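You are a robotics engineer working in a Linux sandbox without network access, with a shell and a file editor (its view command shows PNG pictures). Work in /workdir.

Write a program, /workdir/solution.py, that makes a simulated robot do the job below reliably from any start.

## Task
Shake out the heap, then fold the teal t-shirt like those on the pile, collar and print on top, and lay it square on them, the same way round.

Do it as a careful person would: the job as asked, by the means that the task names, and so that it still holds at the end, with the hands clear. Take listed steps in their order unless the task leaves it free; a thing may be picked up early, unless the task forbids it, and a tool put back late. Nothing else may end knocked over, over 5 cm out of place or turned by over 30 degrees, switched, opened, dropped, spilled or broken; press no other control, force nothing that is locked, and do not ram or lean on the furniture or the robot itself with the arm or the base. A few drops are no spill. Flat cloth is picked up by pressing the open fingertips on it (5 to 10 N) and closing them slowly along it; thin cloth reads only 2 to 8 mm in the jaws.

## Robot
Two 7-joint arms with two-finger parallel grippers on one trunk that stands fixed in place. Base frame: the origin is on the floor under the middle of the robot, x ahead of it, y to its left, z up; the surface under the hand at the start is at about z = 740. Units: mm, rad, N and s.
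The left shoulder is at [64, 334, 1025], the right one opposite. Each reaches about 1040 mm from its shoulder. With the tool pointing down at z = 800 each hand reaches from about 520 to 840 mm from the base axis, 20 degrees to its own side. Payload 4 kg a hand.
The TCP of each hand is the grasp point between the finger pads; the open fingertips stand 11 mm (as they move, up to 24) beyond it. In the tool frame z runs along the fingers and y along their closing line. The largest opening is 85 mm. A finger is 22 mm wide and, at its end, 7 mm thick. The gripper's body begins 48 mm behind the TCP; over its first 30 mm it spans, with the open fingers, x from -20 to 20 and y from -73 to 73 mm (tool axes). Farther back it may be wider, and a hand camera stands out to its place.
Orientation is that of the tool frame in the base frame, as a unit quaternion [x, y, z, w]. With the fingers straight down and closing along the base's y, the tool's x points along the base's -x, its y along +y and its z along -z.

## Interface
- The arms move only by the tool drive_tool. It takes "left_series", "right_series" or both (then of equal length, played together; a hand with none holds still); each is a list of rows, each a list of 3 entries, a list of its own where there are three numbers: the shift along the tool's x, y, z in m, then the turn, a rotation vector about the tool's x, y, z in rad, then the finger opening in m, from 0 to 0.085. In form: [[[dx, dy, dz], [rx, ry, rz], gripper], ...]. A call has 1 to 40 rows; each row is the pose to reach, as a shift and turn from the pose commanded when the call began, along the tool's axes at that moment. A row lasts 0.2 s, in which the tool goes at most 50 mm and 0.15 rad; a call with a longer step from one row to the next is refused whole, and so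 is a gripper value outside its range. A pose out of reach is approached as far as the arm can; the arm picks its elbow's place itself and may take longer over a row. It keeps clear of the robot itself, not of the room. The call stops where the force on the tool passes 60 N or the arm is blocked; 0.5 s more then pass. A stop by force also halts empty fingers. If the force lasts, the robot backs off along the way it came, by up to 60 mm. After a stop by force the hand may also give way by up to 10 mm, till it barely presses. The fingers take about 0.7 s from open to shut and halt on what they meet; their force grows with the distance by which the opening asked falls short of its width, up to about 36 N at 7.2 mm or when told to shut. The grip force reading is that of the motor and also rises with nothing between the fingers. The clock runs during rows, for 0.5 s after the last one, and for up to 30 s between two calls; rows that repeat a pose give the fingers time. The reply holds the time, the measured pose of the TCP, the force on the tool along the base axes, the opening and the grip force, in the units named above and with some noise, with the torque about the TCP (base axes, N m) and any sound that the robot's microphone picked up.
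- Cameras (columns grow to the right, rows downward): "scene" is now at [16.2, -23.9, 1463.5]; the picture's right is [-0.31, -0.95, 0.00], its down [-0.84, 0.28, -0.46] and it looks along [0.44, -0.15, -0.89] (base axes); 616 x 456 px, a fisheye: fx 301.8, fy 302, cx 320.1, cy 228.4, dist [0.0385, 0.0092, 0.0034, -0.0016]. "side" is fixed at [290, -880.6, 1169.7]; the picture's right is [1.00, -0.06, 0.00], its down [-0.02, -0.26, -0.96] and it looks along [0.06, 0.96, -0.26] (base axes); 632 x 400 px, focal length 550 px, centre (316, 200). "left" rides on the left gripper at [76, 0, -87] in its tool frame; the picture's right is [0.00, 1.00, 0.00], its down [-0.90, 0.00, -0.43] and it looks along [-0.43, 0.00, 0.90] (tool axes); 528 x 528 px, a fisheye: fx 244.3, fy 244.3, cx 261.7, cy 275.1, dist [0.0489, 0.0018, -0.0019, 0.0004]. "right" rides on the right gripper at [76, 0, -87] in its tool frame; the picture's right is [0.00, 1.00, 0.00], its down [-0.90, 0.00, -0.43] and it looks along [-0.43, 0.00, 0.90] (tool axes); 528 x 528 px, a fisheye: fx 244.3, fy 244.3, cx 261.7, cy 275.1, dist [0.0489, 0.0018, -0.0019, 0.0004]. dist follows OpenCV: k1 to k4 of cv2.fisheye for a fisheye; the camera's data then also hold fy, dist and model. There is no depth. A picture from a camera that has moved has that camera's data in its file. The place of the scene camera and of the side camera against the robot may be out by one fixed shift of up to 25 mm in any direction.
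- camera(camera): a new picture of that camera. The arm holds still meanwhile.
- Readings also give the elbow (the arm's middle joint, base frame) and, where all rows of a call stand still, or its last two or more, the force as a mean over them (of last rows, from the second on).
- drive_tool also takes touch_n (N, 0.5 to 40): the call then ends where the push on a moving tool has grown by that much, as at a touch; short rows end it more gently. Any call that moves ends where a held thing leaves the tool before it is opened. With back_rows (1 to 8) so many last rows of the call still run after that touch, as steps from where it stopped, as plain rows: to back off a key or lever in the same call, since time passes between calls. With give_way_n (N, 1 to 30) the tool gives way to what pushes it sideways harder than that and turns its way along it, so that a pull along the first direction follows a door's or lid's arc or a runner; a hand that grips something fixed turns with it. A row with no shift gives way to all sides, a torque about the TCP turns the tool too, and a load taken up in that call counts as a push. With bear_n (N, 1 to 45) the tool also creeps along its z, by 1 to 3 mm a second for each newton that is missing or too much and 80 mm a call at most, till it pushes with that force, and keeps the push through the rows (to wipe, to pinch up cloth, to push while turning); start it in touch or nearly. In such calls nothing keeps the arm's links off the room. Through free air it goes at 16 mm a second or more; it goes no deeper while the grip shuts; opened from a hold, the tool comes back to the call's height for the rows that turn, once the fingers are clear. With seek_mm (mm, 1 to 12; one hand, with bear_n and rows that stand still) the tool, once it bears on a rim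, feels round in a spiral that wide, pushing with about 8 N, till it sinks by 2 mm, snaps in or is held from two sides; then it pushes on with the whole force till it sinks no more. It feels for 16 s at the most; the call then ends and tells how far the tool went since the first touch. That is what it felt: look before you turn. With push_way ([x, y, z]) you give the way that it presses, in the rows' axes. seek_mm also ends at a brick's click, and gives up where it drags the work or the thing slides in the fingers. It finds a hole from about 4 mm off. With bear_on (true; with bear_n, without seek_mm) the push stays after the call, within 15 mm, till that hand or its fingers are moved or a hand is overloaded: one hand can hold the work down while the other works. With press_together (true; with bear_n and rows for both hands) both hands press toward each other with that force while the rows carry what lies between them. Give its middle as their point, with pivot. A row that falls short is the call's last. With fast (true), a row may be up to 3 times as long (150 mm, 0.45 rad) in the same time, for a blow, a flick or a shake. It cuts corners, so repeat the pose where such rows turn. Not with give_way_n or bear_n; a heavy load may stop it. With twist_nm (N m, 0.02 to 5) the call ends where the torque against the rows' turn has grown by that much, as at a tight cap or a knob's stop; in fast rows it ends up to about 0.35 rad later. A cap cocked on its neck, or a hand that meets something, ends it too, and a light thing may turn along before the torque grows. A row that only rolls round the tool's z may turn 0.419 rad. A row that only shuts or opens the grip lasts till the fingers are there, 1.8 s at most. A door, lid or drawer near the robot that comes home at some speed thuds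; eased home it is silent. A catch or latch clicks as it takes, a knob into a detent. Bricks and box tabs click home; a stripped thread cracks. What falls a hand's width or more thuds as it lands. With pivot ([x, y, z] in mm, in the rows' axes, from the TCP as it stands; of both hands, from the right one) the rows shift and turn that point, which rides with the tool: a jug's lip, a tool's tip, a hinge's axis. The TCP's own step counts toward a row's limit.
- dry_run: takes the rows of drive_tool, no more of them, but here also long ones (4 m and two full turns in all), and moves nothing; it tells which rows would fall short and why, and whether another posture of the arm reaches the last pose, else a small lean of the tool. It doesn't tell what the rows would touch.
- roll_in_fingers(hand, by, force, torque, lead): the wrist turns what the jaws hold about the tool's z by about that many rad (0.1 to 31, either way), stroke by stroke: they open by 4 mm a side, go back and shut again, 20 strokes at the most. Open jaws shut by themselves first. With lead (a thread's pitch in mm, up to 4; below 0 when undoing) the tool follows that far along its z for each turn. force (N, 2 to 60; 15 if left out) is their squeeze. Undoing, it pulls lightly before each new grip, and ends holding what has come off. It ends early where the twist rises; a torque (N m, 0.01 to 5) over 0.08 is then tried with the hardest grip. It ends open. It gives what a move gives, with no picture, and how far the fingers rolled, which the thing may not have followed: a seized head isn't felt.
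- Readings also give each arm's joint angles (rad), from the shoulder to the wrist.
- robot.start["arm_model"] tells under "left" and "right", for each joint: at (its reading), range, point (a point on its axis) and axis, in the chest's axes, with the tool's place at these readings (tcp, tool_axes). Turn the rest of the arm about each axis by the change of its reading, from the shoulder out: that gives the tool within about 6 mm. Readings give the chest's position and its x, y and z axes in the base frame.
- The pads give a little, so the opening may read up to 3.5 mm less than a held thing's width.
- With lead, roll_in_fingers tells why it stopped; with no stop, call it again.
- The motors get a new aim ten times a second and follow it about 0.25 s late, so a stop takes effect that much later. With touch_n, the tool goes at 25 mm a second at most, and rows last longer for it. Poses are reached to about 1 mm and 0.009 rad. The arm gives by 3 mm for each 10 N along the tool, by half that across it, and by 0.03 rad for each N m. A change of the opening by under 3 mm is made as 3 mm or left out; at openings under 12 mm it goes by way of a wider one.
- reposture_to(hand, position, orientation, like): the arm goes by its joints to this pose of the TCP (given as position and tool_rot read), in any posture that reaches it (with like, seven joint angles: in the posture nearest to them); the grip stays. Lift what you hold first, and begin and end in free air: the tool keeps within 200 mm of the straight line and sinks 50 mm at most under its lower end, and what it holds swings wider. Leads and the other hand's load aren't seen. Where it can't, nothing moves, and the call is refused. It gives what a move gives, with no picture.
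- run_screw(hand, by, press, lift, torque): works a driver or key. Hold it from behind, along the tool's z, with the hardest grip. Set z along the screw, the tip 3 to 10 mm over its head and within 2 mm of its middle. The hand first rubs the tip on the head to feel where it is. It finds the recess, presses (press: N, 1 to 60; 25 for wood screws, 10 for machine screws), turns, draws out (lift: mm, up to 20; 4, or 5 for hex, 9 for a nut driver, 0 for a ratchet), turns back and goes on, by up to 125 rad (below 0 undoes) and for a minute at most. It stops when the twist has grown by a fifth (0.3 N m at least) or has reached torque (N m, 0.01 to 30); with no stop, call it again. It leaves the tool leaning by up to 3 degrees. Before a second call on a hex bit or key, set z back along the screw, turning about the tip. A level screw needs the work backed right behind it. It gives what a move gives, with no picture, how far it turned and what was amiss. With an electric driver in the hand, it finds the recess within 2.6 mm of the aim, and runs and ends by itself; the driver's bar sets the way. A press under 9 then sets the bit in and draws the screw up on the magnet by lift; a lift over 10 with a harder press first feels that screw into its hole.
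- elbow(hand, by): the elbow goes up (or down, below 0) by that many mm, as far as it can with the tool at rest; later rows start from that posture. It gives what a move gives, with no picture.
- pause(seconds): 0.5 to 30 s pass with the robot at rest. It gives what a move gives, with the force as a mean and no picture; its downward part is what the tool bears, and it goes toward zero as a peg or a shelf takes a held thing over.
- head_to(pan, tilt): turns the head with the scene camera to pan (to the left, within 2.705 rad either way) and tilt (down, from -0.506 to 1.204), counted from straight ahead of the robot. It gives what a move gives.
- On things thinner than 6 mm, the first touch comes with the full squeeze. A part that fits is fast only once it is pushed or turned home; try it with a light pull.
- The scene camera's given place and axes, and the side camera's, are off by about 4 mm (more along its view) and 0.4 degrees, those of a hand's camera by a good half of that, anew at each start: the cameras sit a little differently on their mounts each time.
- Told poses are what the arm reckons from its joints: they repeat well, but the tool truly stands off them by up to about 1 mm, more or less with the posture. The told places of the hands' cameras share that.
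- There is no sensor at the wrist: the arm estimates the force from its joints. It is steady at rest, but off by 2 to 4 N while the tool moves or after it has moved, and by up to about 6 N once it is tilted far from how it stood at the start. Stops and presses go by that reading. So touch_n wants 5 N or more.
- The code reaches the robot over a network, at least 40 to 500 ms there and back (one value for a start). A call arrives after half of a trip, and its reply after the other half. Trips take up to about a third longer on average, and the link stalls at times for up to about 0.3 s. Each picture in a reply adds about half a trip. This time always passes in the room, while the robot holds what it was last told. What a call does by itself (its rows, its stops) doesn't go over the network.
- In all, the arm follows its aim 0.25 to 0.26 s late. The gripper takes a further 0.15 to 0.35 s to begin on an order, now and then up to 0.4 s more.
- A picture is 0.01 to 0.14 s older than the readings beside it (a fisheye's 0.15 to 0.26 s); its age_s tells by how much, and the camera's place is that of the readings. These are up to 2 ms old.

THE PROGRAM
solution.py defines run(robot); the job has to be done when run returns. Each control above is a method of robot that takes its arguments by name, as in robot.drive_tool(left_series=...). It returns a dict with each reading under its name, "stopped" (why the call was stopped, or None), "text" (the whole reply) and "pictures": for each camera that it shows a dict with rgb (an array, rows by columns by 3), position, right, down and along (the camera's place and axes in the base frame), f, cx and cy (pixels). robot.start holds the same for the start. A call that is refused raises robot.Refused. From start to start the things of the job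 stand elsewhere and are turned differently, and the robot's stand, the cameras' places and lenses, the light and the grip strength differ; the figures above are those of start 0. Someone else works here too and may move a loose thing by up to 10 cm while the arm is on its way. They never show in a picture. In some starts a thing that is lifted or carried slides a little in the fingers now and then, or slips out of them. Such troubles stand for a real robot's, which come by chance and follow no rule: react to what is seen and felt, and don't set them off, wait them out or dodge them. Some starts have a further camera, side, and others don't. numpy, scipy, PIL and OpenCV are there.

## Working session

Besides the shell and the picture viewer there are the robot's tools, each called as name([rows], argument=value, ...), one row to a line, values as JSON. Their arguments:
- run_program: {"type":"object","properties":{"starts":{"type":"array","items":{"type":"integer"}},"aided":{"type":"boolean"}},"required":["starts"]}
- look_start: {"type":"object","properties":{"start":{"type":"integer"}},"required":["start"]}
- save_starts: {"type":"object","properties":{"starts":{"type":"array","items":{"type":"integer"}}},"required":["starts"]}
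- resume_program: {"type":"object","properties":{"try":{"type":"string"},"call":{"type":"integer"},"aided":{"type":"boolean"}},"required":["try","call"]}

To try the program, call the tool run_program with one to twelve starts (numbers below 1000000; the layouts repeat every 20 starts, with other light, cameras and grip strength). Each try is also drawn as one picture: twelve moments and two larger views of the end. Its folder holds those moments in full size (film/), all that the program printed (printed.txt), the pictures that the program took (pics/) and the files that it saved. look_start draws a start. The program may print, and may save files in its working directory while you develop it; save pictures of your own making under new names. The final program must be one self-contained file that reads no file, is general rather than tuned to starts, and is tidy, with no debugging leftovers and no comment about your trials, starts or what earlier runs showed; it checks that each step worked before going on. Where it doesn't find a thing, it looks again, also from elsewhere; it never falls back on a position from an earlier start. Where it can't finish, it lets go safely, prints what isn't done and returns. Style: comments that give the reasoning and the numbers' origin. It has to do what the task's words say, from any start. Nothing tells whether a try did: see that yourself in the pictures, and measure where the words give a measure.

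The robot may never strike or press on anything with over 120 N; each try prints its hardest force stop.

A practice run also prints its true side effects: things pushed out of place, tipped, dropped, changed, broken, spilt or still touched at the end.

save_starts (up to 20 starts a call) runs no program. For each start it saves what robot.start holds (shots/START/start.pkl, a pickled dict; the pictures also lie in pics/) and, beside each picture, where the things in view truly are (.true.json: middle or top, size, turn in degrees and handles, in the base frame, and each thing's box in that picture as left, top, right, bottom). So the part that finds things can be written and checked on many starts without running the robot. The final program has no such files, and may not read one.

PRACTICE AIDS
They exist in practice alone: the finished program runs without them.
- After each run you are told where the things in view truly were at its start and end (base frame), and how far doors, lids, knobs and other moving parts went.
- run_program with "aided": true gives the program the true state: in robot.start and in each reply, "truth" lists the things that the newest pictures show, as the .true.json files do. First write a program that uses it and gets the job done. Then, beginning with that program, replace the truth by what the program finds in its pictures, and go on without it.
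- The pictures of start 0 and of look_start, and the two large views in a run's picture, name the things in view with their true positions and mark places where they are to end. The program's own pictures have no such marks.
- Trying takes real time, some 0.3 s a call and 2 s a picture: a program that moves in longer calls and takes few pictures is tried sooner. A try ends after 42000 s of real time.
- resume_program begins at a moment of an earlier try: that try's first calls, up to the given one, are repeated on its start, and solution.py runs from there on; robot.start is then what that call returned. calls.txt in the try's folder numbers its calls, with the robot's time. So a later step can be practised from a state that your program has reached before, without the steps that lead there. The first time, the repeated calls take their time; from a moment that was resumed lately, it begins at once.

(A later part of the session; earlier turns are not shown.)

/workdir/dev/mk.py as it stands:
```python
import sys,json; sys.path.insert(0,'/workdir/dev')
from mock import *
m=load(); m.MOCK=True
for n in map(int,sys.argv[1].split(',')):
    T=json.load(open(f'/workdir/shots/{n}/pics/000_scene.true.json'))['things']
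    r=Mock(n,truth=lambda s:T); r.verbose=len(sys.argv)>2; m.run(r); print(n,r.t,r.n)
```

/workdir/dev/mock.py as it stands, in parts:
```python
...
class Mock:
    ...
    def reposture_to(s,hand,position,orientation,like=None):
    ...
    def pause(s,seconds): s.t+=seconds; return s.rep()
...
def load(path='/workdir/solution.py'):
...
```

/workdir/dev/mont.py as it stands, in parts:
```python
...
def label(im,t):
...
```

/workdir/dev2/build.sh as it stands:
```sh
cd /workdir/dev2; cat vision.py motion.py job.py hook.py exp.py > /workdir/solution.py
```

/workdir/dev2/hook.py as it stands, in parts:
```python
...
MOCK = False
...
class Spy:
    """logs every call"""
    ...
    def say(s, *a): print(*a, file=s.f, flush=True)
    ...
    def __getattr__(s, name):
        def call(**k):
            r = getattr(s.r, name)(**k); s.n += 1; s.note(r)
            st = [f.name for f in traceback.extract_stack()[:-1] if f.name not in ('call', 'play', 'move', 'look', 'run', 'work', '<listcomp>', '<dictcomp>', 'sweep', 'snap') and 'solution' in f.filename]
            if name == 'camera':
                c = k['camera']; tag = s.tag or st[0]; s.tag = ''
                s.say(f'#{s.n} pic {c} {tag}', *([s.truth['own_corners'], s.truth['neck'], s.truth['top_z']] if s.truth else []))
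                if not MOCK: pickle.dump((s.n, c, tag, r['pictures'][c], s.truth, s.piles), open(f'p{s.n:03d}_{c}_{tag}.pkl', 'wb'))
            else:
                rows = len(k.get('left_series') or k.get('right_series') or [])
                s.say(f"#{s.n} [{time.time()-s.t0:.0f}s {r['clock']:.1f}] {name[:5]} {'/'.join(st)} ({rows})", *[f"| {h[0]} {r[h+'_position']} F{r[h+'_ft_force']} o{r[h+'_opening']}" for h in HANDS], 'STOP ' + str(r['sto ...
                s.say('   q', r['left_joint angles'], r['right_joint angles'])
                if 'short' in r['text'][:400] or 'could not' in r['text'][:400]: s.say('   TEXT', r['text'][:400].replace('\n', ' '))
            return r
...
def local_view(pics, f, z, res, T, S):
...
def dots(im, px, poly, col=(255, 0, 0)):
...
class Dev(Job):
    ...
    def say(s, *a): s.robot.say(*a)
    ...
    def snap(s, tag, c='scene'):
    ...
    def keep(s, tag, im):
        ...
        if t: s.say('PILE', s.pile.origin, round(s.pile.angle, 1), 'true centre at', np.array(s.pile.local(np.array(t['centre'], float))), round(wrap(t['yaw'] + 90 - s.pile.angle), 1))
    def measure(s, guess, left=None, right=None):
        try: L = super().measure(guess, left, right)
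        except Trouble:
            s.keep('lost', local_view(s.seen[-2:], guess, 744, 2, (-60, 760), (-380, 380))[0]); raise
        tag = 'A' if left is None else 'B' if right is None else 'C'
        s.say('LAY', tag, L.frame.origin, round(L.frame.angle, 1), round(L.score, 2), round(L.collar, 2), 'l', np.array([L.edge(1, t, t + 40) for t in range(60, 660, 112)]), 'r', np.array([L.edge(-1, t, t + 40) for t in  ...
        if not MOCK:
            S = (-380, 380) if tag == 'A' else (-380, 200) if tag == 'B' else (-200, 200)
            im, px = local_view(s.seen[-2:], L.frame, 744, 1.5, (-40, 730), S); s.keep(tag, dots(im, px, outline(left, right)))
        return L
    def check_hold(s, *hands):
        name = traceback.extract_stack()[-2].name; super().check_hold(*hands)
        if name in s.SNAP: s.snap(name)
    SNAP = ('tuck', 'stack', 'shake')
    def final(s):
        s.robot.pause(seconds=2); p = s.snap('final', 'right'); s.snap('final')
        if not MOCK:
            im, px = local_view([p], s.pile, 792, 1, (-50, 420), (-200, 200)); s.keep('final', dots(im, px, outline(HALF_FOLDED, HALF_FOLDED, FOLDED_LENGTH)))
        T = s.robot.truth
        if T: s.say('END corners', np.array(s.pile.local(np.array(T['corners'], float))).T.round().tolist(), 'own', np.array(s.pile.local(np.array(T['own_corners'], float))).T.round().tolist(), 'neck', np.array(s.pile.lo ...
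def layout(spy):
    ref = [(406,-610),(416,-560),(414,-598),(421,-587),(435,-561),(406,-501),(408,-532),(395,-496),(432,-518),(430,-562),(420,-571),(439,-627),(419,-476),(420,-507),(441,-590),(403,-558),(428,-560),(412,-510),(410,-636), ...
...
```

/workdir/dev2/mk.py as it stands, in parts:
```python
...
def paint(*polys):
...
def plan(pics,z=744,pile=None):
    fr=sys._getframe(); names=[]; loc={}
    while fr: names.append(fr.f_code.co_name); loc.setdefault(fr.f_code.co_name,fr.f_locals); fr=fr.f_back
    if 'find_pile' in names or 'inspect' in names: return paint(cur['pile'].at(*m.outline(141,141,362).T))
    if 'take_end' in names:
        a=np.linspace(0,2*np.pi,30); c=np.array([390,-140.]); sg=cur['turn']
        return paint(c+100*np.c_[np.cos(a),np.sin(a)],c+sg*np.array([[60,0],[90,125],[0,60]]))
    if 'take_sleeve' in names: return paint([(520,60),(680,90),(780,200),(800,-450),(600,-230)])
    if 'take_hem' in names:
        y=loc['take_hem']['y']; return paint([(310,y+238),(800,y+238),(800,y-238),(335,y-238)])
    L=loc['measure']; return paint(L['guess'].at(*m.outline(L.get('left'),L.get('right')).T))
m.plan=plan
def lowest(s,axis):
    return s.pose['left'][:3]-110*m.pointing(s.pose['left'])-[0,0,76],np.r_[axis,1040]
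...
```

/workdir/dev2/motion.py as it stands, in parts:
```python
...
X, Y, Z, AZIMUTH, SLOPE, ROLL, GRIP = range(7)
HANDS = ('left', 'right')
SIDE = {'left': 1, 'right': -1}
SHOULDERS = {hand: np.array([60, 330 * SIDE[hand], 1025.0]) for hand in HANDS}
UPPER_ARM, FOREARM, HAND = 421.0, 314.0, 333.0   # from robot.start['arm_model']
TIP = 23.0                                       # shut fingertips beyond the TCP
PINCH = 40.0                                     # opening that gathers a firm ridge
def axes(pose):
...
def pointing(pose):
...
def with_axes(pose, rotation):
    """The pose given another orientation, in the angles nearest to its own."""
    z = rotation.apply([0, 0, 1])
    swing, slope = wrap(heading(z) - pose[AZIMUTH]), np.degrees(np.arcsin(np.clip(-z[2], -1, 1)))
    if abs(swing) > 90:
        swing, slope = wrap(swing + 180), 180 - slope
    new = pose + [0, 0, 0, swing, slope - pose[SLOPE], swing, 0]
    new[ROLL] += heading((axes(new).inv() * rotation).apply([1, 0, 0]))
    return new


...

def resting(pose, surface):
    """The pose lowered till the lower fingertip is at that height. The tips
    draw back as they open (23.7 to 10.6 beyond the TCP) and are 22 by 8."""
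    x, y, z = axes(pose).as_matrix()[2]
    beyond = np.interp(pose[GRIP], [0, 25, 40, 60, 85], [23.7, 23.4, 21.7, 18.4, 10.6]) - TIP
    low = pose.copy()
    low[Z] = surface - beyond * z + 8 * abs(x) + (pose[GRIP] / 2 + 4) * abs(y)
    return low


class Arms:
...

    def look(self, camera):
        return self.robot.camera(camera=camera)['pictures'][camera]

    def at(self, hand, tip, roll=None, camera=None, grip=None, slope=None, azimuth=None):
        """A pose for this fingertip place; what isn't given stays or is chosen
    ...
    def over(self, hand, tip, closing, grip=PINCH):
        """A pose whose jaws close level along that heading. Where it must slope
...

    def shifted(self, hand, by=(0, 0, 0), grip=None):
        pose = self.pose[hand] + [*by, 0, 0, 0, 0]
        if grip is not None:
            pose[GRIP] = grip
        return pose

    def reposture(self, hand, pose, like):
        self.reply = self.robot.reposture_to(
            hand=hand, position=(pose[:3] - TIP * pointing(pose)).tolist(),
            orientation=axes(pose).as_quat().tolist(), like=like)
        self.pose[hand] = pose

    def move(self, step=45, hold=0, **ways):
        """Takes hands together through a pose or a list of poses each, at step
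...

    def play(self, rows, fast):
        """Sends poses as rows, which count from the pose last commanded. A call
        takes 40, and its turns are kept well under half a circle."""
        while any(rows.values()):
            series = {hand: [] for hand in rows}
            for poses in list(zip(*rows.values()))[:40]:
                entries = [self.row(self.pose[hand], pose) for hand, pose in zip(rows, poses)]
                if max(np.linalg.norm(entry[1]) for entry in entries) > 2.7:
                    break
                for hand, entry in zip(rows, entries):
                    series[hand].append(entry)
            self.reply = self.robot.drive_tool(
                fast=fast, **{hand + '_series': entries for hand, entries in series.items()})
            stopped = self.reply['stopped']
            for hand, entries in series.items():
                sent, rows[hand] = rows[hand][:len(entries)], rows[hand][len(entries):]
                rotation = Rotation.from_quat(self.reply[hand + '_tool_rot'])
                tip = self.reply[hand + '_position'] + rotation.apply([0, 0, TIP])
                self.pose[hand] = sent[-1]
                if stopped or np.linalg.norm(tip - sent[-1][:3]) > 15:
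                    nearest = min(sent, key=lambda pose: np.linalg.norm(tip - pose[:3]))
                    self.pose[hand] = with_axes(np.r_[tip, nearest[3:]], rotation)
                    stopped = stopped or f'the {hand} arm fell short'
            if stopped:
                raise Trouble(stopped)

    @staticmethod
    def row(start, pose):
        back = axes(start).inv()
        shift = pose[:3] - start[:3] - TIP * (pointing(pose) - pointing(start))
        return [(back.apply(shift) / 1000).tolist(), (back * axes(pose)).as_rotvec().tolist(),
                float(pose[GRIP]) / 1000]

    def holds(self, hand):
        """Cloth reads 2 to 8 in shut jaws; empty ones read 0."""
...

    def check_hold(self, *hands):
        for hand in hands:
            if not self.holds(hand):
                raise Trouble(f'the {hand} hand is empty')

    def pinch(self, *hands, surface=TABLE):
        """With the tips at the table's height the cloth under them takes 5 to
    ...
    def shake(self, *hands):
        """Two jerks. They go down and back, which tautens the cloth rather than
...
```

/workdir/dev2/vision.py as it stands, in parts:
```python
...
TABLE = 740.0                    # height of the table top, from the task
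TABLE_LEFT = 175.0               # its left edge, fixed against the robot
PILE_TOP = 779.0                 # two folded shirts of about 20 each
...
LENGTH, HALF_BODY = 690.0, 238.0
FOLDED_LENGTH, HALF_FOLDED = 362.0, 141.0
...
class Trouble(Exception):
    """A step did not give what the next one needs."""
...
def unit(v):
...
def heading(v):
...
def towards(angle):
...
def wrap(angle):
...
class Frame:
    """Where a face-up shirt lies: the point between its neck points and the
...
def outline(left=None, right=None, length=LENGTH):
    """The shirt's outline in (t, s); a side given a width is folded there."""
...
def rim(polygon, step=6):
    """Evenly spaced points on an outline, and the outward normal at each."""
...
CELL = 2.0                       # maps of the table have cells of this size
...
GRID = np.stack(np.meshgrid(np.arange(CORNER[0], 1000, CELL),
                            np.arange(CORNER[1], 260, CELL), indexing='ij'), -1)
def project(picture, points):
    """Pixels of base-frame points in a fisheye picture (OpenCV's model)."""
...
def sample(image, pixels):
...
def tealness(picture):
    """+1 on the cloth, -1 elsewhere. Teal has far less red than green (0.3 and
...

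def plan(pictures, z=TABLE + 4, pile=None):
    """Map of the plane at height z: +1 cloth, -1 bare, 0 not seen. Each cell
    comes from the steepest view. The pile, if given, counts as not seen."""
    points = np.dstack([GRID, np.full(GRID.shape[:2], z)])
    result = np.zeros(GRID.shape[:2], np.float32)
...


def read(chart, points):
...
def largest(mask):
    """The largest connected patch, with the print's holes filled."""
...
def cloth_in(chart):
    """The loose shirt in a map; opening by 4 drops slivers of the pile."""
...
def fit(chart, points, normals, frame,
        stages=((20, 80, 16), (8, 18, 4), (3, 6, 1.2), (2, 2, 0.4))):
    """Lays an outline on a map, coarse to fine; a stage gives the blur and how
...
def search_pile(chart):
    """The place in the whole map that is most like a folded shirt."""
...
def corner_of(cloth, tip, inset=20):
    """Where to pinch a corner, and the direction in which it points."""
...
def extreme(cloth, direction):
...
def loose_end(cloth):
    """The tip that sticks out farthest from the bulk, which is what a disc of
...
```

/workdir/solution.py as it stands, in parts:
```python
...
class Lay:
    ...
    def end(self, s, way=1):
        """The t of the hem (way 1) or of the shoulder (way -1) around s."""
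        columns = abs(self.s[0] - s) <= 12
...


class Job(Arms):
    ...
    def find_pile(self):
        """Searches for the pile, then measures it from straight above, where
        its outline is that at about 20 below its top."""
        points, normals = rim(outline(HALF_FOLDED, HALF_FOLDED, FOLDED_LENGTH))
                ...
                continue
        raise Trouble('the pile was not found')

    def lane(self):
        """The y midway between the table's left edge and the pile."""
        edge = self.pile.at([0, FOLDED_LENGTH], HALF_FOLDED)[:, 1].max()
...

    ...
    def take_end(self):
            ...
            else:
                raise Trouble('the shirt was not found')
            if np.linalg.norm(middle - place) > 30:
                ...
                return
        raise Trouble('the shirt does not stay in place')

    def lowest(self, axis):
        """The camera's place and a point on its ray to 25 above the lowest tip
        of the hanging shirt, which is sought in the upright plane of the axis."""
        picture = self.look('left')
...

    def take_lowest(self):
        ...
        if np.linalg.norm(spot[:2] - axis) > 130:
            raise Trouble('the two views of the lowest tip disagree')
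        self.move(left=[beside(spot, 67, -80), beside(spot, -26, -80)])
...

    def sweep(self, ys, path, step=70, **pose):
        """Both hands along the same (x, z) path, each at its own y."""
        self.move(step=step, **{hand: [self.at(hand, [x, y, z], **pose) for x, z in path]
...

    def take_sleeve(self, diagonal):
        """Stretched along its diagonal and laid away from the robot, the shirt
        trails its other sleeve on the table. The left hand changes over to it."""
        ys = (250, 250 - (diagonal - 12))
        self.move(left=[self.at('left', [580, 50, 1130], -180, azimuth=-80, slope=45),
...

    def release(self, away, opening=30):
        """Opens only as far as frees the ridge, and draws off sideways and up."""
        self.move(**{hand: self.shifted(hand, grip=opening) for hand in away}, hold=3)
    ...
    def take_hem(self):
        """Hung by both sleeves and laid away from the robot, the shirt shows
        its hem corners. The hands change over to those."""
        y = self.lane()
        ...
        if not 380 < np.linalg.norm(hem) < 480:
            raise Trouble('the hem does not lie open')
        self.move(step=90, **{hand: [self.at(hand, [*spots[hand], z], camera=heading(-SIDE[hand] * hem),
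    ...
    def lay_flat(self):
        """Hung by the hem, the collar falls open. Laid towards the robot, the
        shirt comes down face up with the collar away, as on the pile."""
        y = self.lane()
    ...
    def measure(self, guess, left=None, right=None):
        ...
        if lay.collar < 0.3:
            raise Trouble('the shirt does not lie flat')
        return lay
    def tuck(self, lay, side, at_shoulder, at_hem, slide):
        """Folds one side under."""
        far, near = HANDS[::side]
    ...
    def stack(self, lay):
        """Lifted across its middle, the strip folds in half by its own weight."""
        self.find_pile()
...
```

```bash
cd /workdir/dev2; mkdir -p old10; cp *.py old10/; python3 - <<'E'
import re
m=open('motion.py').read()
m=m.replace("""    swing, slope = wrap(heading(z) - pose[AZIMUTH]), np.degrees(np.arcsin(np.clip(-z[2], -1, 1)))
    if abs(swing) > 90:""","""    slope = np.degrees(np.arcsin(np.clip(-z[2], -1, 1)))
    swing = wrap(heading(z) - pose[AZIMUTH]) if slope < 89.9 else 0
    if abs(swing) > 90:""")
m=m.replace('''def resting(pose, surface):''','''def tilt(frame, lean, pitch):
    """Turns a hand that points down: first sideways, to the shirt's right, then
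    forward, towards its collar."""
    return Rotation.from_euler('ZYX', np.c_[frame.angle + 0 * lean, -pitch, -lean], degrees=True)


def tilt_near(hand, tip, frame, lean):
    """The lean and pitch that reach the tip. Pitch only rolls a held crease
    about itself, while lean skews the cloth, so lean is the last to change."""
    leans, pitches = (a.ravel() for a in np.meshgrid(lean + np.arange(-30, 31.0), np.arange(0, 86.0)))
    wrist = tip - tilt(frame, leans, pitches).apply([0, 0, -HAND])
    excess = np.maximum(np.linalg.norm(wrist - SHOULDERS[hand], axis=1) - 712, 0)
    best = (20 * excess + 5 * abs(leans - lean) + pitches).argmin()
    return leans[best], pitches[best]


def resting(pose, surface):''')
m=m.replace('''    def shifted(self, hand''','''    def across(self, hand, tip, frame, lean, pitch, grip=None):
        """A tilted pose whose jaws close along the shirt, for a crease across it."""
        upright = np.array([*tip, -90, 90, 0, 0])
        nearby = self.at(hand, tip, camera=frame.angle - 90, grip=grip, slope=90)
        return with_axes(nearby, tilt(frame, lean, pitch)[0] * axes(upright))

    def shifted(self, hand''')
old=m[m.index('    def play(self'):m.index('    @staticmethod')]
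new='''    def play(self, rows, fast):
        """Sends poses as rows, which count from the pose last commanded. A call
        takes 40, and its turns are kept well under half a circle."""
        while any(rows.values()):
            series = {hand: [] for hand in rows}
            for poses in list(zip(*rows.values()))[:40]:
                entries = [self.row(self.pose[hand], pose) for hand, pose in zip(rows, poses)]
                if max(np.linalg.norm(entry[1]) for entry in entries) > 2.7:
                    break
                for hand, entry in zip(rows, entries):
                    series[hand].append(entry)
            self.call(self.robot.drive_tool, fast=fast,
                      **{hand + '_series': entries for hand, entries in series.items()})
            stopped = self.reply['stopped']
            done = sent = min(map(len, series.values()))
            for hand, poses in rows.items():
                rotation = Rotation.from_quat(self.reply[hand + '_tool_rot'])
                tip = self.reply[hand + '_position'] + rotation.apply([0, 0, TIP])
                gaps = [np.linalg.norm(tip - pose[:3]) for pose in poses[:sent]]
                if stopped or gaps[-1] > 15:
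                    done = 1 + int(np.argmin(gaps))
                    self.pose[hand] = with_axes(np.r_[tip, poses[done - 1][3:]], rotation)
                    stopped = stopped or f'the {hand} arm fell short'
                else:
                    self.pose[hand] = poses[sent - 1]
            # Cloth that slips from one hand is carried on by the other, so that
            # it is not dropped; the next check of the grip tells of it.
            if stopped and 'left the tool' not in stopped:
                raise Trouble(stopped)
            rows = {hand: poses[done:] for hand, poses in rows.items()}
            if stopped and any(rows.values()):
                return self.move(step=70 if fast else 45, **rows)

'''
m=m.replace(old,new)
m=m.replace('''    def look(self, camera):''','''    def call(self, control, **arguments):
        try:
            self.reply = control(**arguments)
        except self.robot.Refused as refusal:
            raise Trouble(f'a call was refused: {refusal}') from refusal

    def look(self, camera):''')
m=m.replace('''        self.reply = self.robot.reposture_to(
            hand=hand, position=(pose[:3] - TIP * pointing(pose)).tolist(),
            orientation=axes(pose).as_quat().tolist(), like=like)''','''        self.call(self.robot.reposture_to, hand=hand, like=like,
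                  position=(pose[:3] - TIP * pointing(pose)).tolist(),
                  orientation=axes(pose).as_quat().tolist())''')
open('motion.py','w').write(m)
v=open('vision.py').read()
v+='''

def print_on(chart, frame):
    """The white print on the chest, as the t of its top, the s of its middle
    and its width; None if there is no such patch. It covers about 45 cm2."""
    t, s = np.meshgrid(np.arange(110, 260, CELL), np.arange(-112, 113, CELL), indexing='ij')
    white = read(chart, frame.at(t, s)) < 0
    if not 1500 < white.sum() * CELL ** 2 < 9000:
        return None
    right, left = np.percentile(s[white], [2, 98])
    return np.percentile(t[white], 10), (left + right) / 2, left - right
'''
open('vision.py','w').write(v)
E
cat > job.py <<'E'


# --------------------------------------------------------------------- job
class Lay:
    """The face-up shirt, measured in its own frame."""

    def __init__(self, chart, frame):
        self.frame = frame
        self.print = print_on(chart, frame)
        self.t, self.s = np.meshgrid(np.arange(-60, 780, CELL), np.arange(-420, 421, CELL), indexing='ij')
        self.cloth = largest(read(chart, frame.at(self.t, self.s)) > 0)

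    def edge(self, side, t0, t1, share=50):
        """How far out the cloth reaches on that side between t0 and t1: as a
        rule (share 50) or at most (100)."""
        rows = (self.t[:, 0] >= t0) & (self.t[:, 0] <= t1)
        return np.percentile(np.where(self.cloth, side * self.s, -999)[rows].max(1), share) + 1

    def end(self, s, way=1):
        """The t of the hem (way 1) or of the shoulder (way -1) around s."""
        columns = abs(self.s[0] - s) <= 12
        return way * (np.median(np.where(self.cloth, way * self.t, -999)[:, columns].max(0)) + 1)


class Job(Arms):
    PARKED = {'left': [430, 420, 1060], 'right': [430, -620, 1060]}
    UPPER, LOWER = (80, 200), (520, 620)         # where the sides are measured
    LIFT = 190
    STRETCH = 22
    SLIDE = 28
    HALF = 136
    FLAP = 108
    INSET = 55
    TURN = (0, 0)
    SAME = True
    PEEL = 200
    SPREAD = 4
    BITE = 60

    def __init__(self, robot):
        super().__init__(robot)
        self.pile = None
        self.hem_corner = None                   # its direction, if known; see regain_corner

    # -- looking
    def view(self, place):
        """A picture from the right hand's camera, held 450 over that place."""
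        self.move(right=self.at('right', [place[0] - 76, place[1], 1090], camera=0, grip=85), step=90, hold=1)
        return self.look('right')

    def find_pile(self):
        """Searches for the pile, then measures it from straight above, where
        its outline is that at about 20 below its top."""
        points, normals = rim(outline(HALF_FOLDED, HALF_FOLDED, FOLDED_LENGTH))
        places = [(480, -480), (480, -800), (760, -480), (480, -120)]
        if self.pile is not None:
            places.insert(0, self.pile.at(FOLDED_LENGTH / 2, 0))
        for place in places:
            with suppress(Trouble):
                for _ in range(3):
                    chart = plan([self.view(place)], PILE_TOP - 20)
                    pile, score = fit(chart, points, normals, search_pile(chart))
                    middle = pile.at(FOLDED_LENGTH / 2, 0)
                    if score > 0.5 and np.linalg.norm(middle - place) < 40:
                        self.pile = pile
                        return
                    place = middle
        raise Trouble('the pile was not found')

    def find_shirt(self):
        """The loose shirt's patch on the table, or None if there is none."""
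        for place in (450, -150), (750, -150), (750, -550), (450, -850):
            pictures = [self.view(place)]
            with suppress(Trouble):
                pictures.append(self.view(GRID[cloth_in(plan(pictures, pile=self.pile))].mean(0)))
                return cloth_in(plan(pictures, TABLE + 10, self.pile))
        return None

    def lane(self):
        """The y midway between the table's left edge and the pile."""
        edge = self.pile.at([0, FOLDED_LENGTH], HALF_FOLDED)[:, 1].max()
        return np.clip((TABLE_LEFT + edge) / 2, -130, -72)

    # -- shaking out
    def take_end(self, direction=None):
        """The right hand pinches the shirt's end in that direction, or else the
        one that sticks out farthest."""
        for _ in range(4):
            cloth = self.find_shirt()
            if cloth is None:
                raise Trouble('the shirt was not found')
            tip = loose_end(cloth) if direction is None else extreme(cloth, direction)
            spot, outward = corner_of(cloth, tip, 18)
            self.move(right=self.over('right', [*spot, 930], heading(outward) + 90, 85), step=90, hold=1)
            # It may have been moved meanwhile: is the tip still the tip?
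            chart = plan([self.look('right')], TABLE + 10, self.pile)
            if read(chart, np.array([spot]))[0] > 0 >= read(chart, np.array([tip + 25 * outward]))[0]:
                self.move(right=self.over('right', [*spot, 800], heading(outward) + 90))
                self.pinch('right')
                return
        raise Trouble('the shirt does not stay in place')

    def lowest(self, axis):
        """The camera's place and a point on its ray to 25 above the lowest tip
        of the hanging shirt, which is sought in the upright plane of the axis."""
        picture = self.look('left')
        across = towards(heading(axis - picture['position'][:2]) + 90)
        z, s = np.meshgrid(np.arange(930, 1500, CELL), np.arange(-250, 250, CELL), indexing='ij')
        points = np.dstack([axis + s[..., None] * across, z])
        cloth = largest(sample(tealness(picture), project(picture, points)) > 0)
        row = cloth.any(1).argmax()
        if cloth[:-20].sum() < 500 or not cloth[-1].any():
            raise Trouble('no tip hangs down from the right hand')
        labels, _ = ndimage.label(cloth[:row + 13])
        return picture['position'], points[row + 12, labels[-1] == labels[row].max()].mean(0)

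    def take_lowest(self):
        """The lowest point of a hanging shirt is a corner, and if it hangs by a
        corner, the one opposite. The left hand takes it from the side, and the
        two hands stretch the shirt out level."""
        axis = np.array([600.0, -200.0])

        def beside(spot, back, azimuth, grip=85):
            # Level, with the camera underneath, clear of the cloth.
            return np.array([*(spot[:2] - back * towards(azimuth)), spot[2], azimuth, 0, -180, grip])

        eye = np.r_[axis, 1070]
        rise = np.clip(1150 - self.pose['right'][Z], 0, 140)
        self.move(right=[self.shifted('right', [0, 0, rise])]
                  + [self.at('right', [*axis, max(z, self.pose['right'][Z])], roll=0) for z in (1150, 1450)]
                  + [self.at('right', [*axis, 1780], roll=0)],
                  left=[self.at('left', [480, 280, 1060], roll=-100, grip=85),
                        [560, 245, 1040, -90, 75, -180, 85], [600, 130, 1045, -90, 35, -180, 85],
                        beside(eye, 217, -95)], step=70)
        self.shake('right')
        rays = []
        for azimuth, hold in ((-100, 5), (-65, 1)):
            self.move(left=beside(eye, 137, azimuth), hold=hold)
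            origin, point = self.lowest(axis)
            rays.append((origin, unit(point - origin)))
        (a, u), (b, v) = rays
        i, j = np.linalg.lstsq(np.c_[u, -v], b - a, rcond=None)[0]
        spot = (a + i * u + b + j * v) / 2
        if np.linalg.norm(spot[:2] - axis) > 130:
            raise Trouble('the two views of the lowest tip disagree')
        self.move(left=[beside(spot, 67, -80), beside(spot, -26, -80)])
        self.move(left=self.shifted('left', grip=0), hold=2)
        self.check_hold(*HANDS)
        span = np.linalg.norm(self.pose['right'][:3] - spot) - 12
        self.move(left=[self.at('left', [580, 50, spot[2] + 90], -180, azimuth=-80, slope=45),
                        self.at('left', [520, 220, 1330], -90)],
                  right=[self.at('right', [560, -340, 1560], -45),
                         self.at('right', [520, 280 - span, 1330], -90)], step=70)
        self.check_hold(*HANDS)
        return span

    def sweep(self, ys, path, step=70):
        """Both hands along the same (x, z) path, each at its own y."""
        self.move(step=step, **{hand: [self.at(hand, [x, y, z]) for x, z in path] for hand, y in zip(HANDS, ys)})

    def release(self, away, opening=30):
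        """Opens only as far as frees the ridge, and draws off sideways and up."""
        self.move(**{hand: self.shifted(hand, grip=opening) for hand in away}, hold=3)
        with suppress(Trouble):                      # empty hands may fall short
            self.move(**{hand: [self.shifted(hand, [*way, 15]), self.shifted(hand, [*way, 75])]
                         for hand, way in away.items()})

    def take_sleeve(self, span):
        """Stretched along its diagonal and laid away from the robot, the shirt
        trails its other sleeve on the table, nearer to the hand that has the
        hem. If that is the left one, it changes over to this sleeve."""
        if span < 620:                               # the diagonal is 790, less the grips
            raise Trouble('the shirt is not held by opposite corners')
        ys = (250, 250 - span)
        self.sweep(ys, [(520, 1330)] * 3, step=45)
        self.sweep(ys, [(380, 1300), (400, 1200), (800, 930)])
        self.check_hold(*HANDS)
        if extreme(cloth_in(plan([self.look('scene')], pile=self.pile)), [-1, 0])[1] < np.mean(ys):
            raise Trouble('the right hand has the hem, not a sleeve')
        self.move(left=self.at('left', [800, 160, 810]), step=70)
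        self.move(left=self.shifted('left', grip=50), hold=2)
        self.move(left=[self.shifted('left', [0, 0, 140]),
                        self.at('left', [500, 0, 1000], camera=0, grip=85)], step=90, hold=1)
        cloth = cloth_in(plan([self.look('left')], pile=self.pile))
        spot, outward = corner_of(cloth, extreme(cloth, [-1, 0.25]))
        self.move(left=self.over('left', [*spot, 790], heading(outward) + 90), step=70)
        self.pinch('left')

    def lay_by_sleeves(self):
        """Hung by both sleeves and laid away from the robot, the shirt shows
        its hem corners."""
        y = self.lane()
        self.move(left=[self.shifted('left', [0, 0, 120]), self.at('left', [520, y + 300, 1420], 90)],
                  right=[self.shifted('right', [0, 0, 70]), self.at('right', [520, y - 300, 1420], -90)],
                  step=70)
        ys = (y + 325, y - 325)                      # the sleeve tips are 710 apart
        self.sweep(ys, [(520, 1420)] * 2, step=45)
        self.shake(*HANDS)
        self.sweep(ys, [(300, 1360), (250, 1280), (280, 1190), (560, 890), (800, 800), (815, 765)])
        self.release({hand: [0, 20 * SIDE[hand]] for hand in HANDS}, 40)

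    def take_hem(self):
        y = self.lane()
        self.move(step=90, hold=1, **{hand: self.at(hand, [360, y + 220 * SIDE[hand], 1020], camera=0, grip=85)
                                      for hand in HANDS})
        cloth = cloth_in(plan([self.look(hand) for hand in HANDS], pile=self.pile))
        spots = {hand: corner_of(cloth, extreme(cloth, [-1, 0.8 * SIDE[hand]]), 25)[0] for hand in HANDS}
        hem = spots['left'] - spots['right']
        if not 380 < np.linalg.norm(hem) < 480:
            raise Trouble('the hem does not lie open')
        self.move(step=90, **{hand: [self.at(hand, [*spots[hand], z], camera=heading(-SIDE[hand] * hem),
                                             grip=PINCH, slope=90) for z in (850, 790)] for hand in HANDS})
        self.pinch(*HANDS)

    def lay_by_hem(self):
        """Hung by the hem, the collar falls open. Laid towards the robot, the
        shirt comes down face up with the collar away, as on the pile."""
        y = self.lane()
        ys = (y + 221, y - 221)
        self.move(step=70, **{hand: [self.shifted(hand, [0, 0, 120]),
                                     self.at(hand, [450, y - 5 * SIDE[hand], 1200], 70 * SIDE[hand]),
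                                     self.at(hand, [520, y, 1540], 70 * SIDE[hand])]
                              for hand, y in zip(HANDS, ys)})
        self.shake(*HANDS)
        self.sweep(ys, [(750, 1500), (900, 1470), (955, 1425)], step=55)
        self.check_hold(*HANDS)
        self.sweep(ys, [(945, 1385), (770, 1210), (600, 1040), (450, 900), (330, 795), (275, 756)], step=55)
        self.release({hand: [-15, 0] for hand in HANDS})
        return Frame([275 + LENGTH - 30, y], 0)

    def spread(self):
        """From a corner in the right hand to the shirt flat and face up."""
        self.take_sleeve(self.take_lowest())
        self.lay_by_sleeves()
        for _ in range(2):
            self.take_hem()
            lay, flat = self.measure(self.lay_by_hem())
            self.hem_corner = (-1, 0.8 if lay.print else -0.8)
            if flat and not lay.print:
                raise Trouble('the shirt lies face down')
            widths = [lay.edge(1, t, t + 60) + lay.edge(-1, t, t + 60) for t in (330, 450, 570)]
            if flat and min(widths) > 2 * HALF_BODY - 35 and lay.end(0) > LENGTH - 60:
                return lay
        raise Trouble('the shirt does not lie flat')

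    # -- folding
    def measure(self, guess, left=None, right=None):
        """The shirt as it lies, and whether its collar and shoulders are there."""
        y = guess.origin[1]
        (lx, ly), (rx, ry) = (self.pose[hand][:2] for hand in HANDS)
        self.move(step=90,
                  left=[self.at('left', [np.clip(lx, 380, 680), max(ly, y + 150), 950]),
                        self.at('left', self.PARKED['left'], 0)],
                  right=[self.at('right', [np.clip(rx, 380, 680), min(ry, y - 100), 950]),
                         self.at('right', [370, y, 1090], camera=0, grip=85)])
        chart = plan([self.view((x, y)) for x in (446, 760)], pile=self.pile)
        points, normals = rim(outline(left, right))
        frame, _ = fit(chart, points, normals, guess)
        # The sleeves and sides lie as they please; the collar tells the middle.
        collar = (points[:, 0] < 50) & (abs(points[:, 1]) < 125)
        frame, score = fit(chart, points[collar], normals[collar], frame, ((6, 30, 0), (3, 6, 0), (2, 2, 0)))
        return Lay(chart, frame), score > 0.4

    def tuck(self, lay, side, at_shoulder, at_hem, slide):
        """Folds one side under."""
        far, near = HANDS[::side]
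        frame = lay.frame
        grips = {far: (lay.end(side * min(at_shoulder, lay.edge(side, *self.UPPER) - 15), -1) + 22, side * at_shoulder),
                 near: (lay.end(side * min(at_hem, lay.edge(side, *self.LOWER) - 15)) - 22, side * at_hem)}
        spots = {hand: frame.at(*grips[hand]) for hand in HANDS}
        line = unit(spots[far] - spots[near])
        outward = side * np.array([-line[1], line[0]])
        closing = heading(outward)
        hover = self.over(far, [*spots[far], 785], closing)
        hover[SLOPE] = min(hover[SLOPE], 50)
        self.move(step=90, **{far: [self.at(far, [640, spots[far][1] + 120 * side, 980], 0, grip=PINCH),
                                    hover + [-20, 0, 65, 0, 0, 0, 0], hover],
                              near: [self.over(near, [400, spots[near][1] - 200 * side, 950], closing),
                                     self.over(near, [*spots[near], 850], closing),
                                     self.over(near, [*spots[near], 785], closing)]})
        self.pinch(*HANDS)
        start = dict(self.pose)
        taut = {far: line * self.STRETCH / 2, near: -line * self.STRETCH / 2}
        ridge = PINCH / 2 - 3
        ways = {hand: [] for hand in HANDS}
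        for height, inward, late in ((15, 15, 0), (self.LIFT, self.LIFT, 0), (self.LIFT, self.LIFT, 0),
                                     (self.LIFT / 2, self.LIFT / 2, 0.3), (35, 25, 0.7), (16, 0, 1)):
            for hand in HANDS:
                spot = spots[hand] + taut[hand] + outward * (slide * late - ridge - inward)
                pose = np.r_[spot, TABLE + height, start[hand][3:]]
                if hand == far:
                    lean = 40 * late + 45 * (1 - late) if height > 15 else 0
                    pose = with_axes(pose, Rotation.from_rotvec(np.r_[line, 0] * np.radians(-side * lean)) * axes(pose))
                    pose[Z] = max(pose[Z], resting(np.r_[pose[:GRIP], 30], TABLE + 3)[Z])
                ways[hand].append(pose)
        self.move(**{hand: way[:3] for hand, way in ways.items()}, step=40)
        self.move(**{hand: way[3:] for hand, way in ways.items()}, step=35)
        self.release({hand: outward * 14 for hand in HANDS})
        return Frame(frame.origin + outward * slide, frame.angle)

    def fold_side(self, lay, side, at_shoulder, at_hem):
        """Tucks a side under, again if it stays too wide or a sleeve shows."""
        for _ in range(2):
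            slide = self.SLIDE
            if side == 1:
                # Out to the table's edge, which makes room beside the pile.
                slide = max(8, TABLE_LEFT - 25 - lay.frame.at(LENGTH, at_hem)[1])
            guess = self.tuck(lay, side, at_shoulder, at_hem, slide)
            lay, flat = self.measure(guess, self.HALF, None if side == 1 else self.HALF)
            if not (flat and lay.print) or lay.edge(side, 80, 620, 5) < self.HALF - 25:
                break
            if lay.edge(side, 60, 640, 98) < self.HALF + 24:
                return lay
        raise Trouble('a side did not fold straight')

    def fold_sides(self, lay):
        half = self.HALF
        lay = self.fold_side(lay, 1, half - 4, np.clip(lay.edge(1, *self.LOWER) - self.FLAP, half - 12, half + 6))
        upper, lower = lay.edge(1, *self.UPPER), lay.edge(1, *self.LOWER)
        return self.fold_side(lay, -1, np.clip(2 * half - upper, half - 8, half + 8) + 3,
                              np.clip(2 * half - 10 - lower, half - 18, half + 4))

    def stack(self, lay):
        """Lifted across its middle, the strip folds in half by its own weight."""
        self.find_pile()
        frame, pile = lay.frame, self.pile
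        crease = FOLDED_LENGTH + 10
        left, right = (lay.edge(side, crease - 40, crease + 40) for side in (1, -1))
        middle, half = (left - right) / 2, (left + right) / 2 - self.INSET
        hang = crease - (self.BITE / 2 - 4)
        held = {'left': 60, 'right': -self.TURN[1] / 2}
        taken = {'left': 60 - self.TURN[0], 'right': self.TURN[1] / 2}

        def carry(*stations, step=35, hold=0):
            """Each station is the frame of the crease's middle, its height and the leans."""
            stations = np.array([[*f.origin, z, f.angle, leans['left'], leans['right']] for f, z, leans in stations])
            ways = {hand: [] for hand in HANDS}
            for a, b in zip(stations, stations[1:]):
                for x, y, z, angle, *leans in np.linspace(a, b, 2 + int(np.linalg.norm(b[:3] - a[:3]) / (step - 3)))[1:]:
                    here = Frame([x, y], angle)
                    tips = {hand: np.r_[here.at(0, SIDE[hand] * (half + self.SPREAD)), z] for hand in HANDS}
                    arm = tips['left'] - SHOULDERS['left']
                    short = np.r_[unit(arm[:2]), 0] * max(0, np.linalg.norm(arm) - 1052)
                    pitch = 0
                    for hand, lean in zip(HANDS, leans):
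                        lean, least = tilt_near(hand, tips[hand] - short, here, lean)
                        pitch = max(least, pitch * self.SAME)
                        ways[hand].append(self.across(hand, tips[hand] - short, here, lean, pitch))
            self.move(step=step, hold=hold, **ways)

        def on_table(t, z, leans=held):
            return Frame(frame.at(t, middle), frame.angle), TABLE + z, leans

        def on_pile(t, z):
            return Frame(pile.at(t, 0), pile.angle), PILE_TOP + z, held

        self.move(step=90, **{hand: [self.across(hand, [*frame.at(crease, middle + SIDE[hand] * half), z], frame,
                                                 taken[hand], 0, self.BITE) for z in (900, 795)] for hand in HANDS})
        self.pinch(*HANDS)
        self.hem_corner = None
        carry(on_table(crease, 0, taken), on_table(crease - self.PEEL, 390), step=40, hold=2)
        self.check_hold(*HANDS)
        carry(on_table(crease - self.PEEL, 390), on_table(crease - 60, 450),
              on_pile(60, hang + 55), on_pile(-8, hang + 35), hold=6)
        self.check_hold(*HANDS)
        carry(on_pile(-8, hang + 35), on_pile(-10, hang), on_pile(hang / 2 - 5, hang / 2),
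              on_pile(hang - 35, 45), on_pile(hang - 2, 18))
        self.stacked = True
        self.release({hand: -pile.up * 14 for hand in HANDS}, 36)
        self.move(step=90, left=[self.at('left', [380, -250, 950]), self.at('left', self.PARKED['left'], 0)],
                  right=[self.shifted('right', [0, 0, 120]),
                         self.at('right', [*pile.at(FOLDED_LENGTH / 2 + 76, 0), 1090], camera=0, grip=85)])

    def inspect(self, strip):
        """Measures the result from above."""
        lay = Lay(plan([self.view(self.pile.at(FOLDED_LENGTH / 2, 0))], PILE_TOP + 14), self.pile)
        left, right = (lay.edge(side, 0, FOLDED_LENGTH, 98) for side in (1, -1))
        if max(left, right) > HALF_FOLDED + 25 or left + right > 2 * HALF_FOLDED + 28:
            raise Trouble('the folded shirt is too wide for the pile')
        if lay.print is None:
            raise Trouble('the print is not on top')
        top, middle, width = lay.print
        if abs(middle) > 20 or abs(top - 158) > 25 or width < 0.92 * strip.print[2]:
            raise Trouble('the folded shirt is askew or pleated')

    # -- starting over
    stacked = False

    def park(self, hand):
        """Opens a hand and takes it up and aside."""
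        self.move(**{hand: self.shifted(hand, grip=50)}, hold=3)
        x, y, z = self.pose[hand][:3]
        self.move(step=90, **{hand: [self.at(hand, [np.clip(x, 380, 680), y + 60 * SIDE[hand], np.clip(z, 950, 1500)]),
                                     self.at(hand, self.PARKED[hand], 0, grip=85)]})

    def put_down(self, hand):
        """Lowers the shirt into the lane by one hand, and draws the held end
        out towards the robot, onto the bare table."""
        self.park(HANDS[hand == 'left'])
        x, y, z = self.pose[hand][:3]
        lane = self.lane()
        self.move(step=70, **{hand: [self.at(hand, tip) for tip in (
            [np.clip(x, 400, 650), y, np.clip(z, 1200, 1600)], [560, lane, 1600], [640, lane, 1450],
            [680, lane, 1000], [540, lane, 830], [400, lane, 765])]})
        self.release({hand: [-15, 0]})
        self.park(hand)

    def regain_corner(self):
        """Gets a true corner into the right hand, from any state."""
        if not self.holds('left'):
            self.park('left')
            if not self.holds('right'):
                self.park('right')
                if self.stacked:
                    spot = self.pile.at(30, -85)
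                    self.move(step=90, right=[self.over('right', [*spot, z], self.pile.angle + 90) for z in (950, 850)])
                    self.stacked = False
                    self.pinch('right', surface=PILE_TOP + 2)
                    self.move(right=self.at('right', [*spot, 1200]), step=70)
                else:
                    direction, self.hem_corner = self.hem_corner, None
                    self.take_end(direction)
            self.take_lowest()
        self.put_down('left')
        self.take_end((-1, 0))

    def begin(self):
        # Elbows up and wrists straight, the posture that all poses here assume.
        self.reposture('left', self.at('left', [480, 280, 1060], -100, grip=85), [0.3, 0.3, 0.2, 1.4, 0, 1.4, -1.6])
        self.reposture('right', self.at('right', [404, -480, 1090], camera=0, grip=85), [-0.4, 0.2, 0, 1.4, 0, 1.5, 0.4])
        self.call(self.robot.head_to, pan=-0.05, tilt=0.68)
        self.find_pile()

    PATIENCE = 900

    def work(self):
        self.begin()
        first_step = self.take_end
        while True:
            try:
                first_step()
                strip = self.fold_sides(self.spread())
                self.stack(strip)
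                self.inspect(strip)
                return
            except Trouble as trouble:
                if self.reply['clock'] > self.PATIENCE:
                    raise
                self.starting_over(trouble)
                first_step = self.regain_corner

    def starting_over(self, trouble):
        print(f'Starting over: {trouble}.')
E
python3 - <<'E'
h=open('/workdir/dev2/hook.py').read()
a=h.index('    def measure(s'); b=h.index('    def check_hold')
h=h[:a]+'''    def measure(s, guess, left=None, right=None):
        L, flat = super().measure(guess, left, right)
        tag = 'A' if left is None else 'B' if right is None else 'C'
        s.say('LAY', tag, L.frame.origin, round(L.frame.angle, 1), flat, 'l', np.array([L.edge(1, t, t + 40) for t in range(60, 660, 112)]), 'r', np.array([L.edge(-1, t, t + 40) for t in range(60, 660, 112)]), 'end', np.array([L.end(v) for v in (100, 0, -100)]), 'print', np.array(L.print))
        if not MOCK:
            S = (-380, 380) if tag == 'A' else (-380, 200) if tag == 'B' else (-200, 200)
            im, px = local_view(s.seen[-2:], L.frame, 744, 1.5, (-40, 730), S); s.keep(tag, dots(im, px, outline(left, right)))
        return L, flat
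    def starting_over(s, t):
        s.say('TROUBLE', t, s.reply['clock']); s.snap('trouble')
    def take_sleeve(s, span):
        s.say('SPAN', round(span)); super().take_sleeve(span)
    rounds = 0; force = 0
    def inspect(s, strip):
        err = None; s.rounds += 1
        try: super().inspect(strip)
        except Trouble as e: err = e
        s.say('VERDICT', err); s.final()
        if s.rounds <= s.force: s.vary(); raise Trouble('forced')
        if err and not s.force: raise err
'''+h[b:]
h=h.replace("s.robot.pause(seconds=2); p = s.snap('final', 'right'); s.snap('final')","p = s.seen[-1]; s.snap('final')")
h=h.replace("SNAP = ('tuck', 'stack', 'shake')","SNAP = ('stack', 'shake')")
h=h.replace("'run', 'work',","'run', 'work', 'view', 'spread', 'fold_sides', 'carry',")
open('/workdir/dev2/hook.py','w').write(h)
k=open('/workdir/dev2/mk.py').read()
k=k.replace("    if 'find_pile' in names or 'inspect' in names: return paint(cur['pile'].at(*m.outline(141,141,362).T))","    if 'find_pile' in names or 'inspect' in names: return printed(paint(cur['pile'].at(*m.outline(141,141,362).T)),cur['pile'])")
k=k.replace("return paint(L['guess'].at(*m.outline(L.get('left'),L.get('right')).T))","return printed(paint(L['guess'].at(*m.outline(L.get('left'),L.get('right')).T)),L['guess'])")
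k=k.replace("def plan(","def printed(M,f):\n    M[paint(f.at([155,155,180,180],[-85,85,85,-85]))>0]=-1; return M\ndef plan(")
k=k.replace("m.plan=plan","m.plan=plan\nm.Dev.starting_over=lambda s,t: print('  over:',t)")
open('/workdir/dev2/mk.py','w').write(k)
E
cat > exp.py <<'E'
def run(robot):
    spy = Spy(robot); j = Dev(spy); V = layout(spy)
    A = [(136,55,0,0,1), (136,55,0,0,0), (136,45,10,10,1), (136,65,0,0,1), (136,45,20,20,1), (136,55,10,10,0),
         (133,45,0,0,0), (139,55,20,20,0), (136,35,25,25,1), (139,65,10,10,1), (133,55,10,20,1), (136,45,10,25,0)]
    order = {11:0, 6:1, 13:2, 14:3, 15:4, 16:5, 17:6, 19:7, 0:8, 3:9, 12:10, 18:11}
    def vary():
        P = A[(order.get(V, 0) + 5 * j.rounds) % 12]
        j.HALF, j.INSET, j.TURN, j.SAME = P[0], P[1], P[2:4], P[4]; j.say('variant', V, P)
    j.vary = vary; vary(); j.force = 1; j.PATIENCE = 560
    try:
        j.work()
    except Trouble as e:
        j.say('TROUBLE final', e); print('trouble', e); j.snap('trouble')
E
sh build.sh; time python3 mk.py 11,12,18 2>&1 | grep -v shake | cut -c1-220 | tail -50
```

```text
== layout 11
['stack', 'carry'] call 94: err 0 dq 1.00 clear [127. 147.] [ 0.9  1.3 -0.3  1.   1.8 -0.5 -1.1] [-0.7  0.6  0.5  2.  -0.4  0.7 -0.4]
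['stack'] call 97: err 0 dq 0.47 clear [157.  -4.] [ 0.8  0.7  1.8  1.6  2.5 -1.7 -2.4] [-0.5  0.2  0.3  1.4 -0.1  1.5  0.8]
  over: forced
['regain_corner', 'take_lowest'] call 109: err 353 dq 0.28 clear [310. 197.] [ 0.   1.   0.1  1.3  1.6 -1.7 -3. ] [ 0.3  0.1  0.   0.6 -0.   0.6  0. ]
kinematics failed
real	0m5.177s
user	0m5.214s
sys	0m0.083s
```

```bash
cd /workdir/runs; python3 -c "
import pickle
d=pickle.load(open('/workdir/shots/0/start.pkl','rb'))
m=d['arm_model']['left']
print({k:(v if k!='joints' else [(j['range']) for j in v]) for k,v in m.items()} if isinstance(m,dict) else m)
"; for n in 0 4 18 10 3; do grep -A1 -E "drive stack \(" 010_start$n/log.txt | grep " q " | sed -n 3,5p | cut -c1-70 | paste - - -; done; grep -h -A1 -E "drive fold_sides/tuck" 010_start{0,8}/log.txt | grep " q " | head -24 | cut -c1-130
```

```text
{'at': [0.70983, 0.33982, -0.08517, 1.51687, 0.02967, 1.28788, 2.34729], 'range': [[-3.05433, 3.05433], [-2.19911, 2.19911], [-3.05433, 3.05433], [0.03491, 2.53073], [-3.05433, 3.05433], [-2.04204, 2.04204], [-3.05433, 3.05433]], 'point': [[60.0, 330.0, -128.4], [63.5, 334.1, 0.0], [120.9, 293.2, 198.3], [169.5, 243.0, 396.9], [304.6, 95.3, 338.5], [375.4, 22.3, 308.8], [375.1, 22.4, 141.3]], 'axis': [[0.0, 0.0, -1.0], [0.6517, 0.7585, 0.0], [0.2529, -0.2172, 0.9428], [0.7102, 0.7035, -0.0284], [0.6698, -0.6875, -0.2808], [0.7163, 0.6978, 0.0], [-0.0011, 0.0012, -1.0]], 'slides': [False, False, False, False, False, False, False], 'tcp': [374.9, 22.6, -0.7], 'tool_axes': [[-1.0, 0.0041, 0.0011], [0.0041, 1.0, 0.0012], [-0.0011, 0.0012, -1.0]]}
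   q [0.977, 1.052, -0.131, 0.552, 0.323, 0.176, 0.347] [-0.351, 0.689	   q [1.248, 1.269, -0.283, 0.546, 0.164, 0.815, 0.222] [-0.569, 0.67,	   q [0.033, 0.171, 0.328, 1.557, -0.054, 1.422, 0.061] [-0.284, 0.202
   q [0.939, 1.093, -0.106, 0.545, 0.394, 0.082, 0.482] [-0.323, 0.7, 	   q [1.11, 1.108, -0.318, 0.904, 0.251, 0.681, 0.4] [-0.368, 0.579, 0	   q [0.065, 0.171, 0.367, 1.559, -0.059, 1.428, 0.07] [0.016, 0.147, 
   q [0.99, 1.077, -0.106, 0.538, 0.272, 0.122, 0.253] [-0.337, 0.693,	   q [1.239, 1.319, -0.302, 0.546, 0.105, 0.585, 0.169] [-0.606, 0.742	   q [0.061, 0.168, 0.36, 1.56, -0.056, 1.426, 0.065] [-0.407, 0.279, 
   q [0.958, 1.08, -0.108, 0.539, 0.382, 0.106, 0.468] [-0.346, 0.696,	   q [1.141, 1.114, -0.316, 0.89, 0.237, 0.688, 0.377] [-0.443, 0.588,	   q [0.072, 0.168, 0.377, 1.562, -0.063, 1.424, 0.072] [-0.024, 0.134
   q [0.972, 1.086, -0.065, 0.552, 0.578, 0.037, 0.173] [-0.323, 0.677	   q [1.134, 1.201, -0.49, 0.738, 0.44, 0.794, 0.23] [-0.497, 0.607, 0	   q [-0.182, 0.169, 0.066, 1.552, -0.009, 1.422, 0.007] [-0.14, 0.171
   q [0.651, 1.203, 0.407, 0.885, -0.045, 0.471, -0.543] [0.981, 0.581, -0.047, 1.958, 0.045, 0.6, -1.096]
   q [0.654, 1.258, 0.417, 0.881, -0.049, 0.417, -0.565] [0.988, 0.677, -0.037, 1.983, 0.049, 0.482, -1.098]
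   q [0.66, 1.257, 0.422, 0.887, -0.049, 0.41, -0.572] [0.988, 0.67, -0.035, 1.986, 0.049, 0.478, -1.098]
   q [0.449, 1.168, -0.201, 0.747, -0.271, 0.276, -0.466] [0.648, 0.037, -0.033, 2.238, 0.0, 0.869, -0.719]
   q [-0.251, 1.34, -0.77, 1.175, 0.016, 0.063, 0.054] [1.112, 0.791, -0.056, 1.618, 0.058, 0.738, -1.23]
   q [-0.25, 1.339, -0.764, 1.171, 0.014, 0.066, 0.052] [1.108, 0.787, -0.056, 1.623, 0.058, 0.733, -1.229]
   q [-0.267, 1.192, -0.74, 1.196, -0.024, 0.161, -0.002] [1.117, 0.689, -0.061, 1.515, 0.045, 0.937, -1.229]
   q [1.0, 0.763, -0.248, 1.587, 0.237, 0.822, -1.293] [0.422, 1.052, 0.288, 1.21, 0.065, 0.244, -0.471]
   q [1.018, 0.834, -0.222, 1.607, 0.251, 0.724, -1.307] [0.429, 1.121, 0.302, 1.206, 0.054, 0.18, -0.489]
   q [1.018, 0.827, -0.222, 1.614, 0.251, 0.719, -1.306] [0.428, 1.115, 0.298, 1.213, 0.052, 0.176, -0.49]
   q [0.646, 0.262, -0.351, 1.977, 0.115, 0.922, -1.002] [0.072, 1.056, -0.501, 1.115, -0.042, 0.101, -0.428]
   q [1.016, 0.789, -0.237, 1.653, 0.257, 0.728, -1.323] [-0.321, 1.304, -0.738, 1.279, 0.188, -0.035, -0.166]
   q [1.016, 0.789, -0.237, 1.653, 0.257, 0.73, -1.323] [-0.321, 1.302, -0.738, 1.279, 0.188, -0.035, -0.166]
   q [1.016, 0.693, -0.264, 1.545, 0.213, 0.932, -1.295] [-0.353, 1.166, -0.747, 1.299, 0.152, 0.068, -0.197]
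   q [0.593, 1.162, 0.288, 0.934, 0.14, 0.44, -0.625] [0.984, 0.611, -0.08, 1.89, 0.075, 0.642, -1.159]
   q [0.602, 1.223, 0.307, 0.932, 0.136, 0.382, -0.651] [0.995, 0.702, -0.066, 1.916, 0.082, 0.524, -1.164]
   q [0.604, 1.222, 0.309, 0.934, 0.134, 0.384, -0.654] [0.995, 0.696, -0.065, 1.916, 0.08, 0.524, -1.166]
   q [0.461, 1.157, -0.23, 0.677, -0.133, 0.346, -0.593] [0.641, -0.04, -0.04, 2.19, 0.003, 0.991, -0.731]
   q [-0.239, 1.349, -0.775, 1.155, 0.113, 0.075, -0.038] [1.098, 0.782, -0.084, 1.641, 0.094, 0.728, -1.279]
   q [-0.239, 1.349, -0.777, 1.155, 0.113, 0.075, -0.038] [1.1, 0.782, -0.084, 1.641, 0.094, 0.726, -1.281]
   q [-0.26, 1.208, -0.763, 1.178, 0.075, 0.168, -0.086] [1.105, 0.686, -0.093, 1.532, 0.077, 0.93, -1.272]
   q [0.948, 0.794, -0.323, 1.534, 0.298, 0.862, -1.318] [0.398, 1.047, 0.265, 1.211, 0.086, 0.244, -0.473]
   q [0.965, 0.864, -0.291, 1.557, 0.316, 0.764, -1.332] [0.405, 1.114, 0.279, 1.21, 0.075, 0.18, -0.489]
   q [0.965, 0.859, -0.291, 1.562, 0.316, 0.761, -1.333] [0.408, 1.112, 0.283, 1.215, 0.075, 0.171, -0.492]
```

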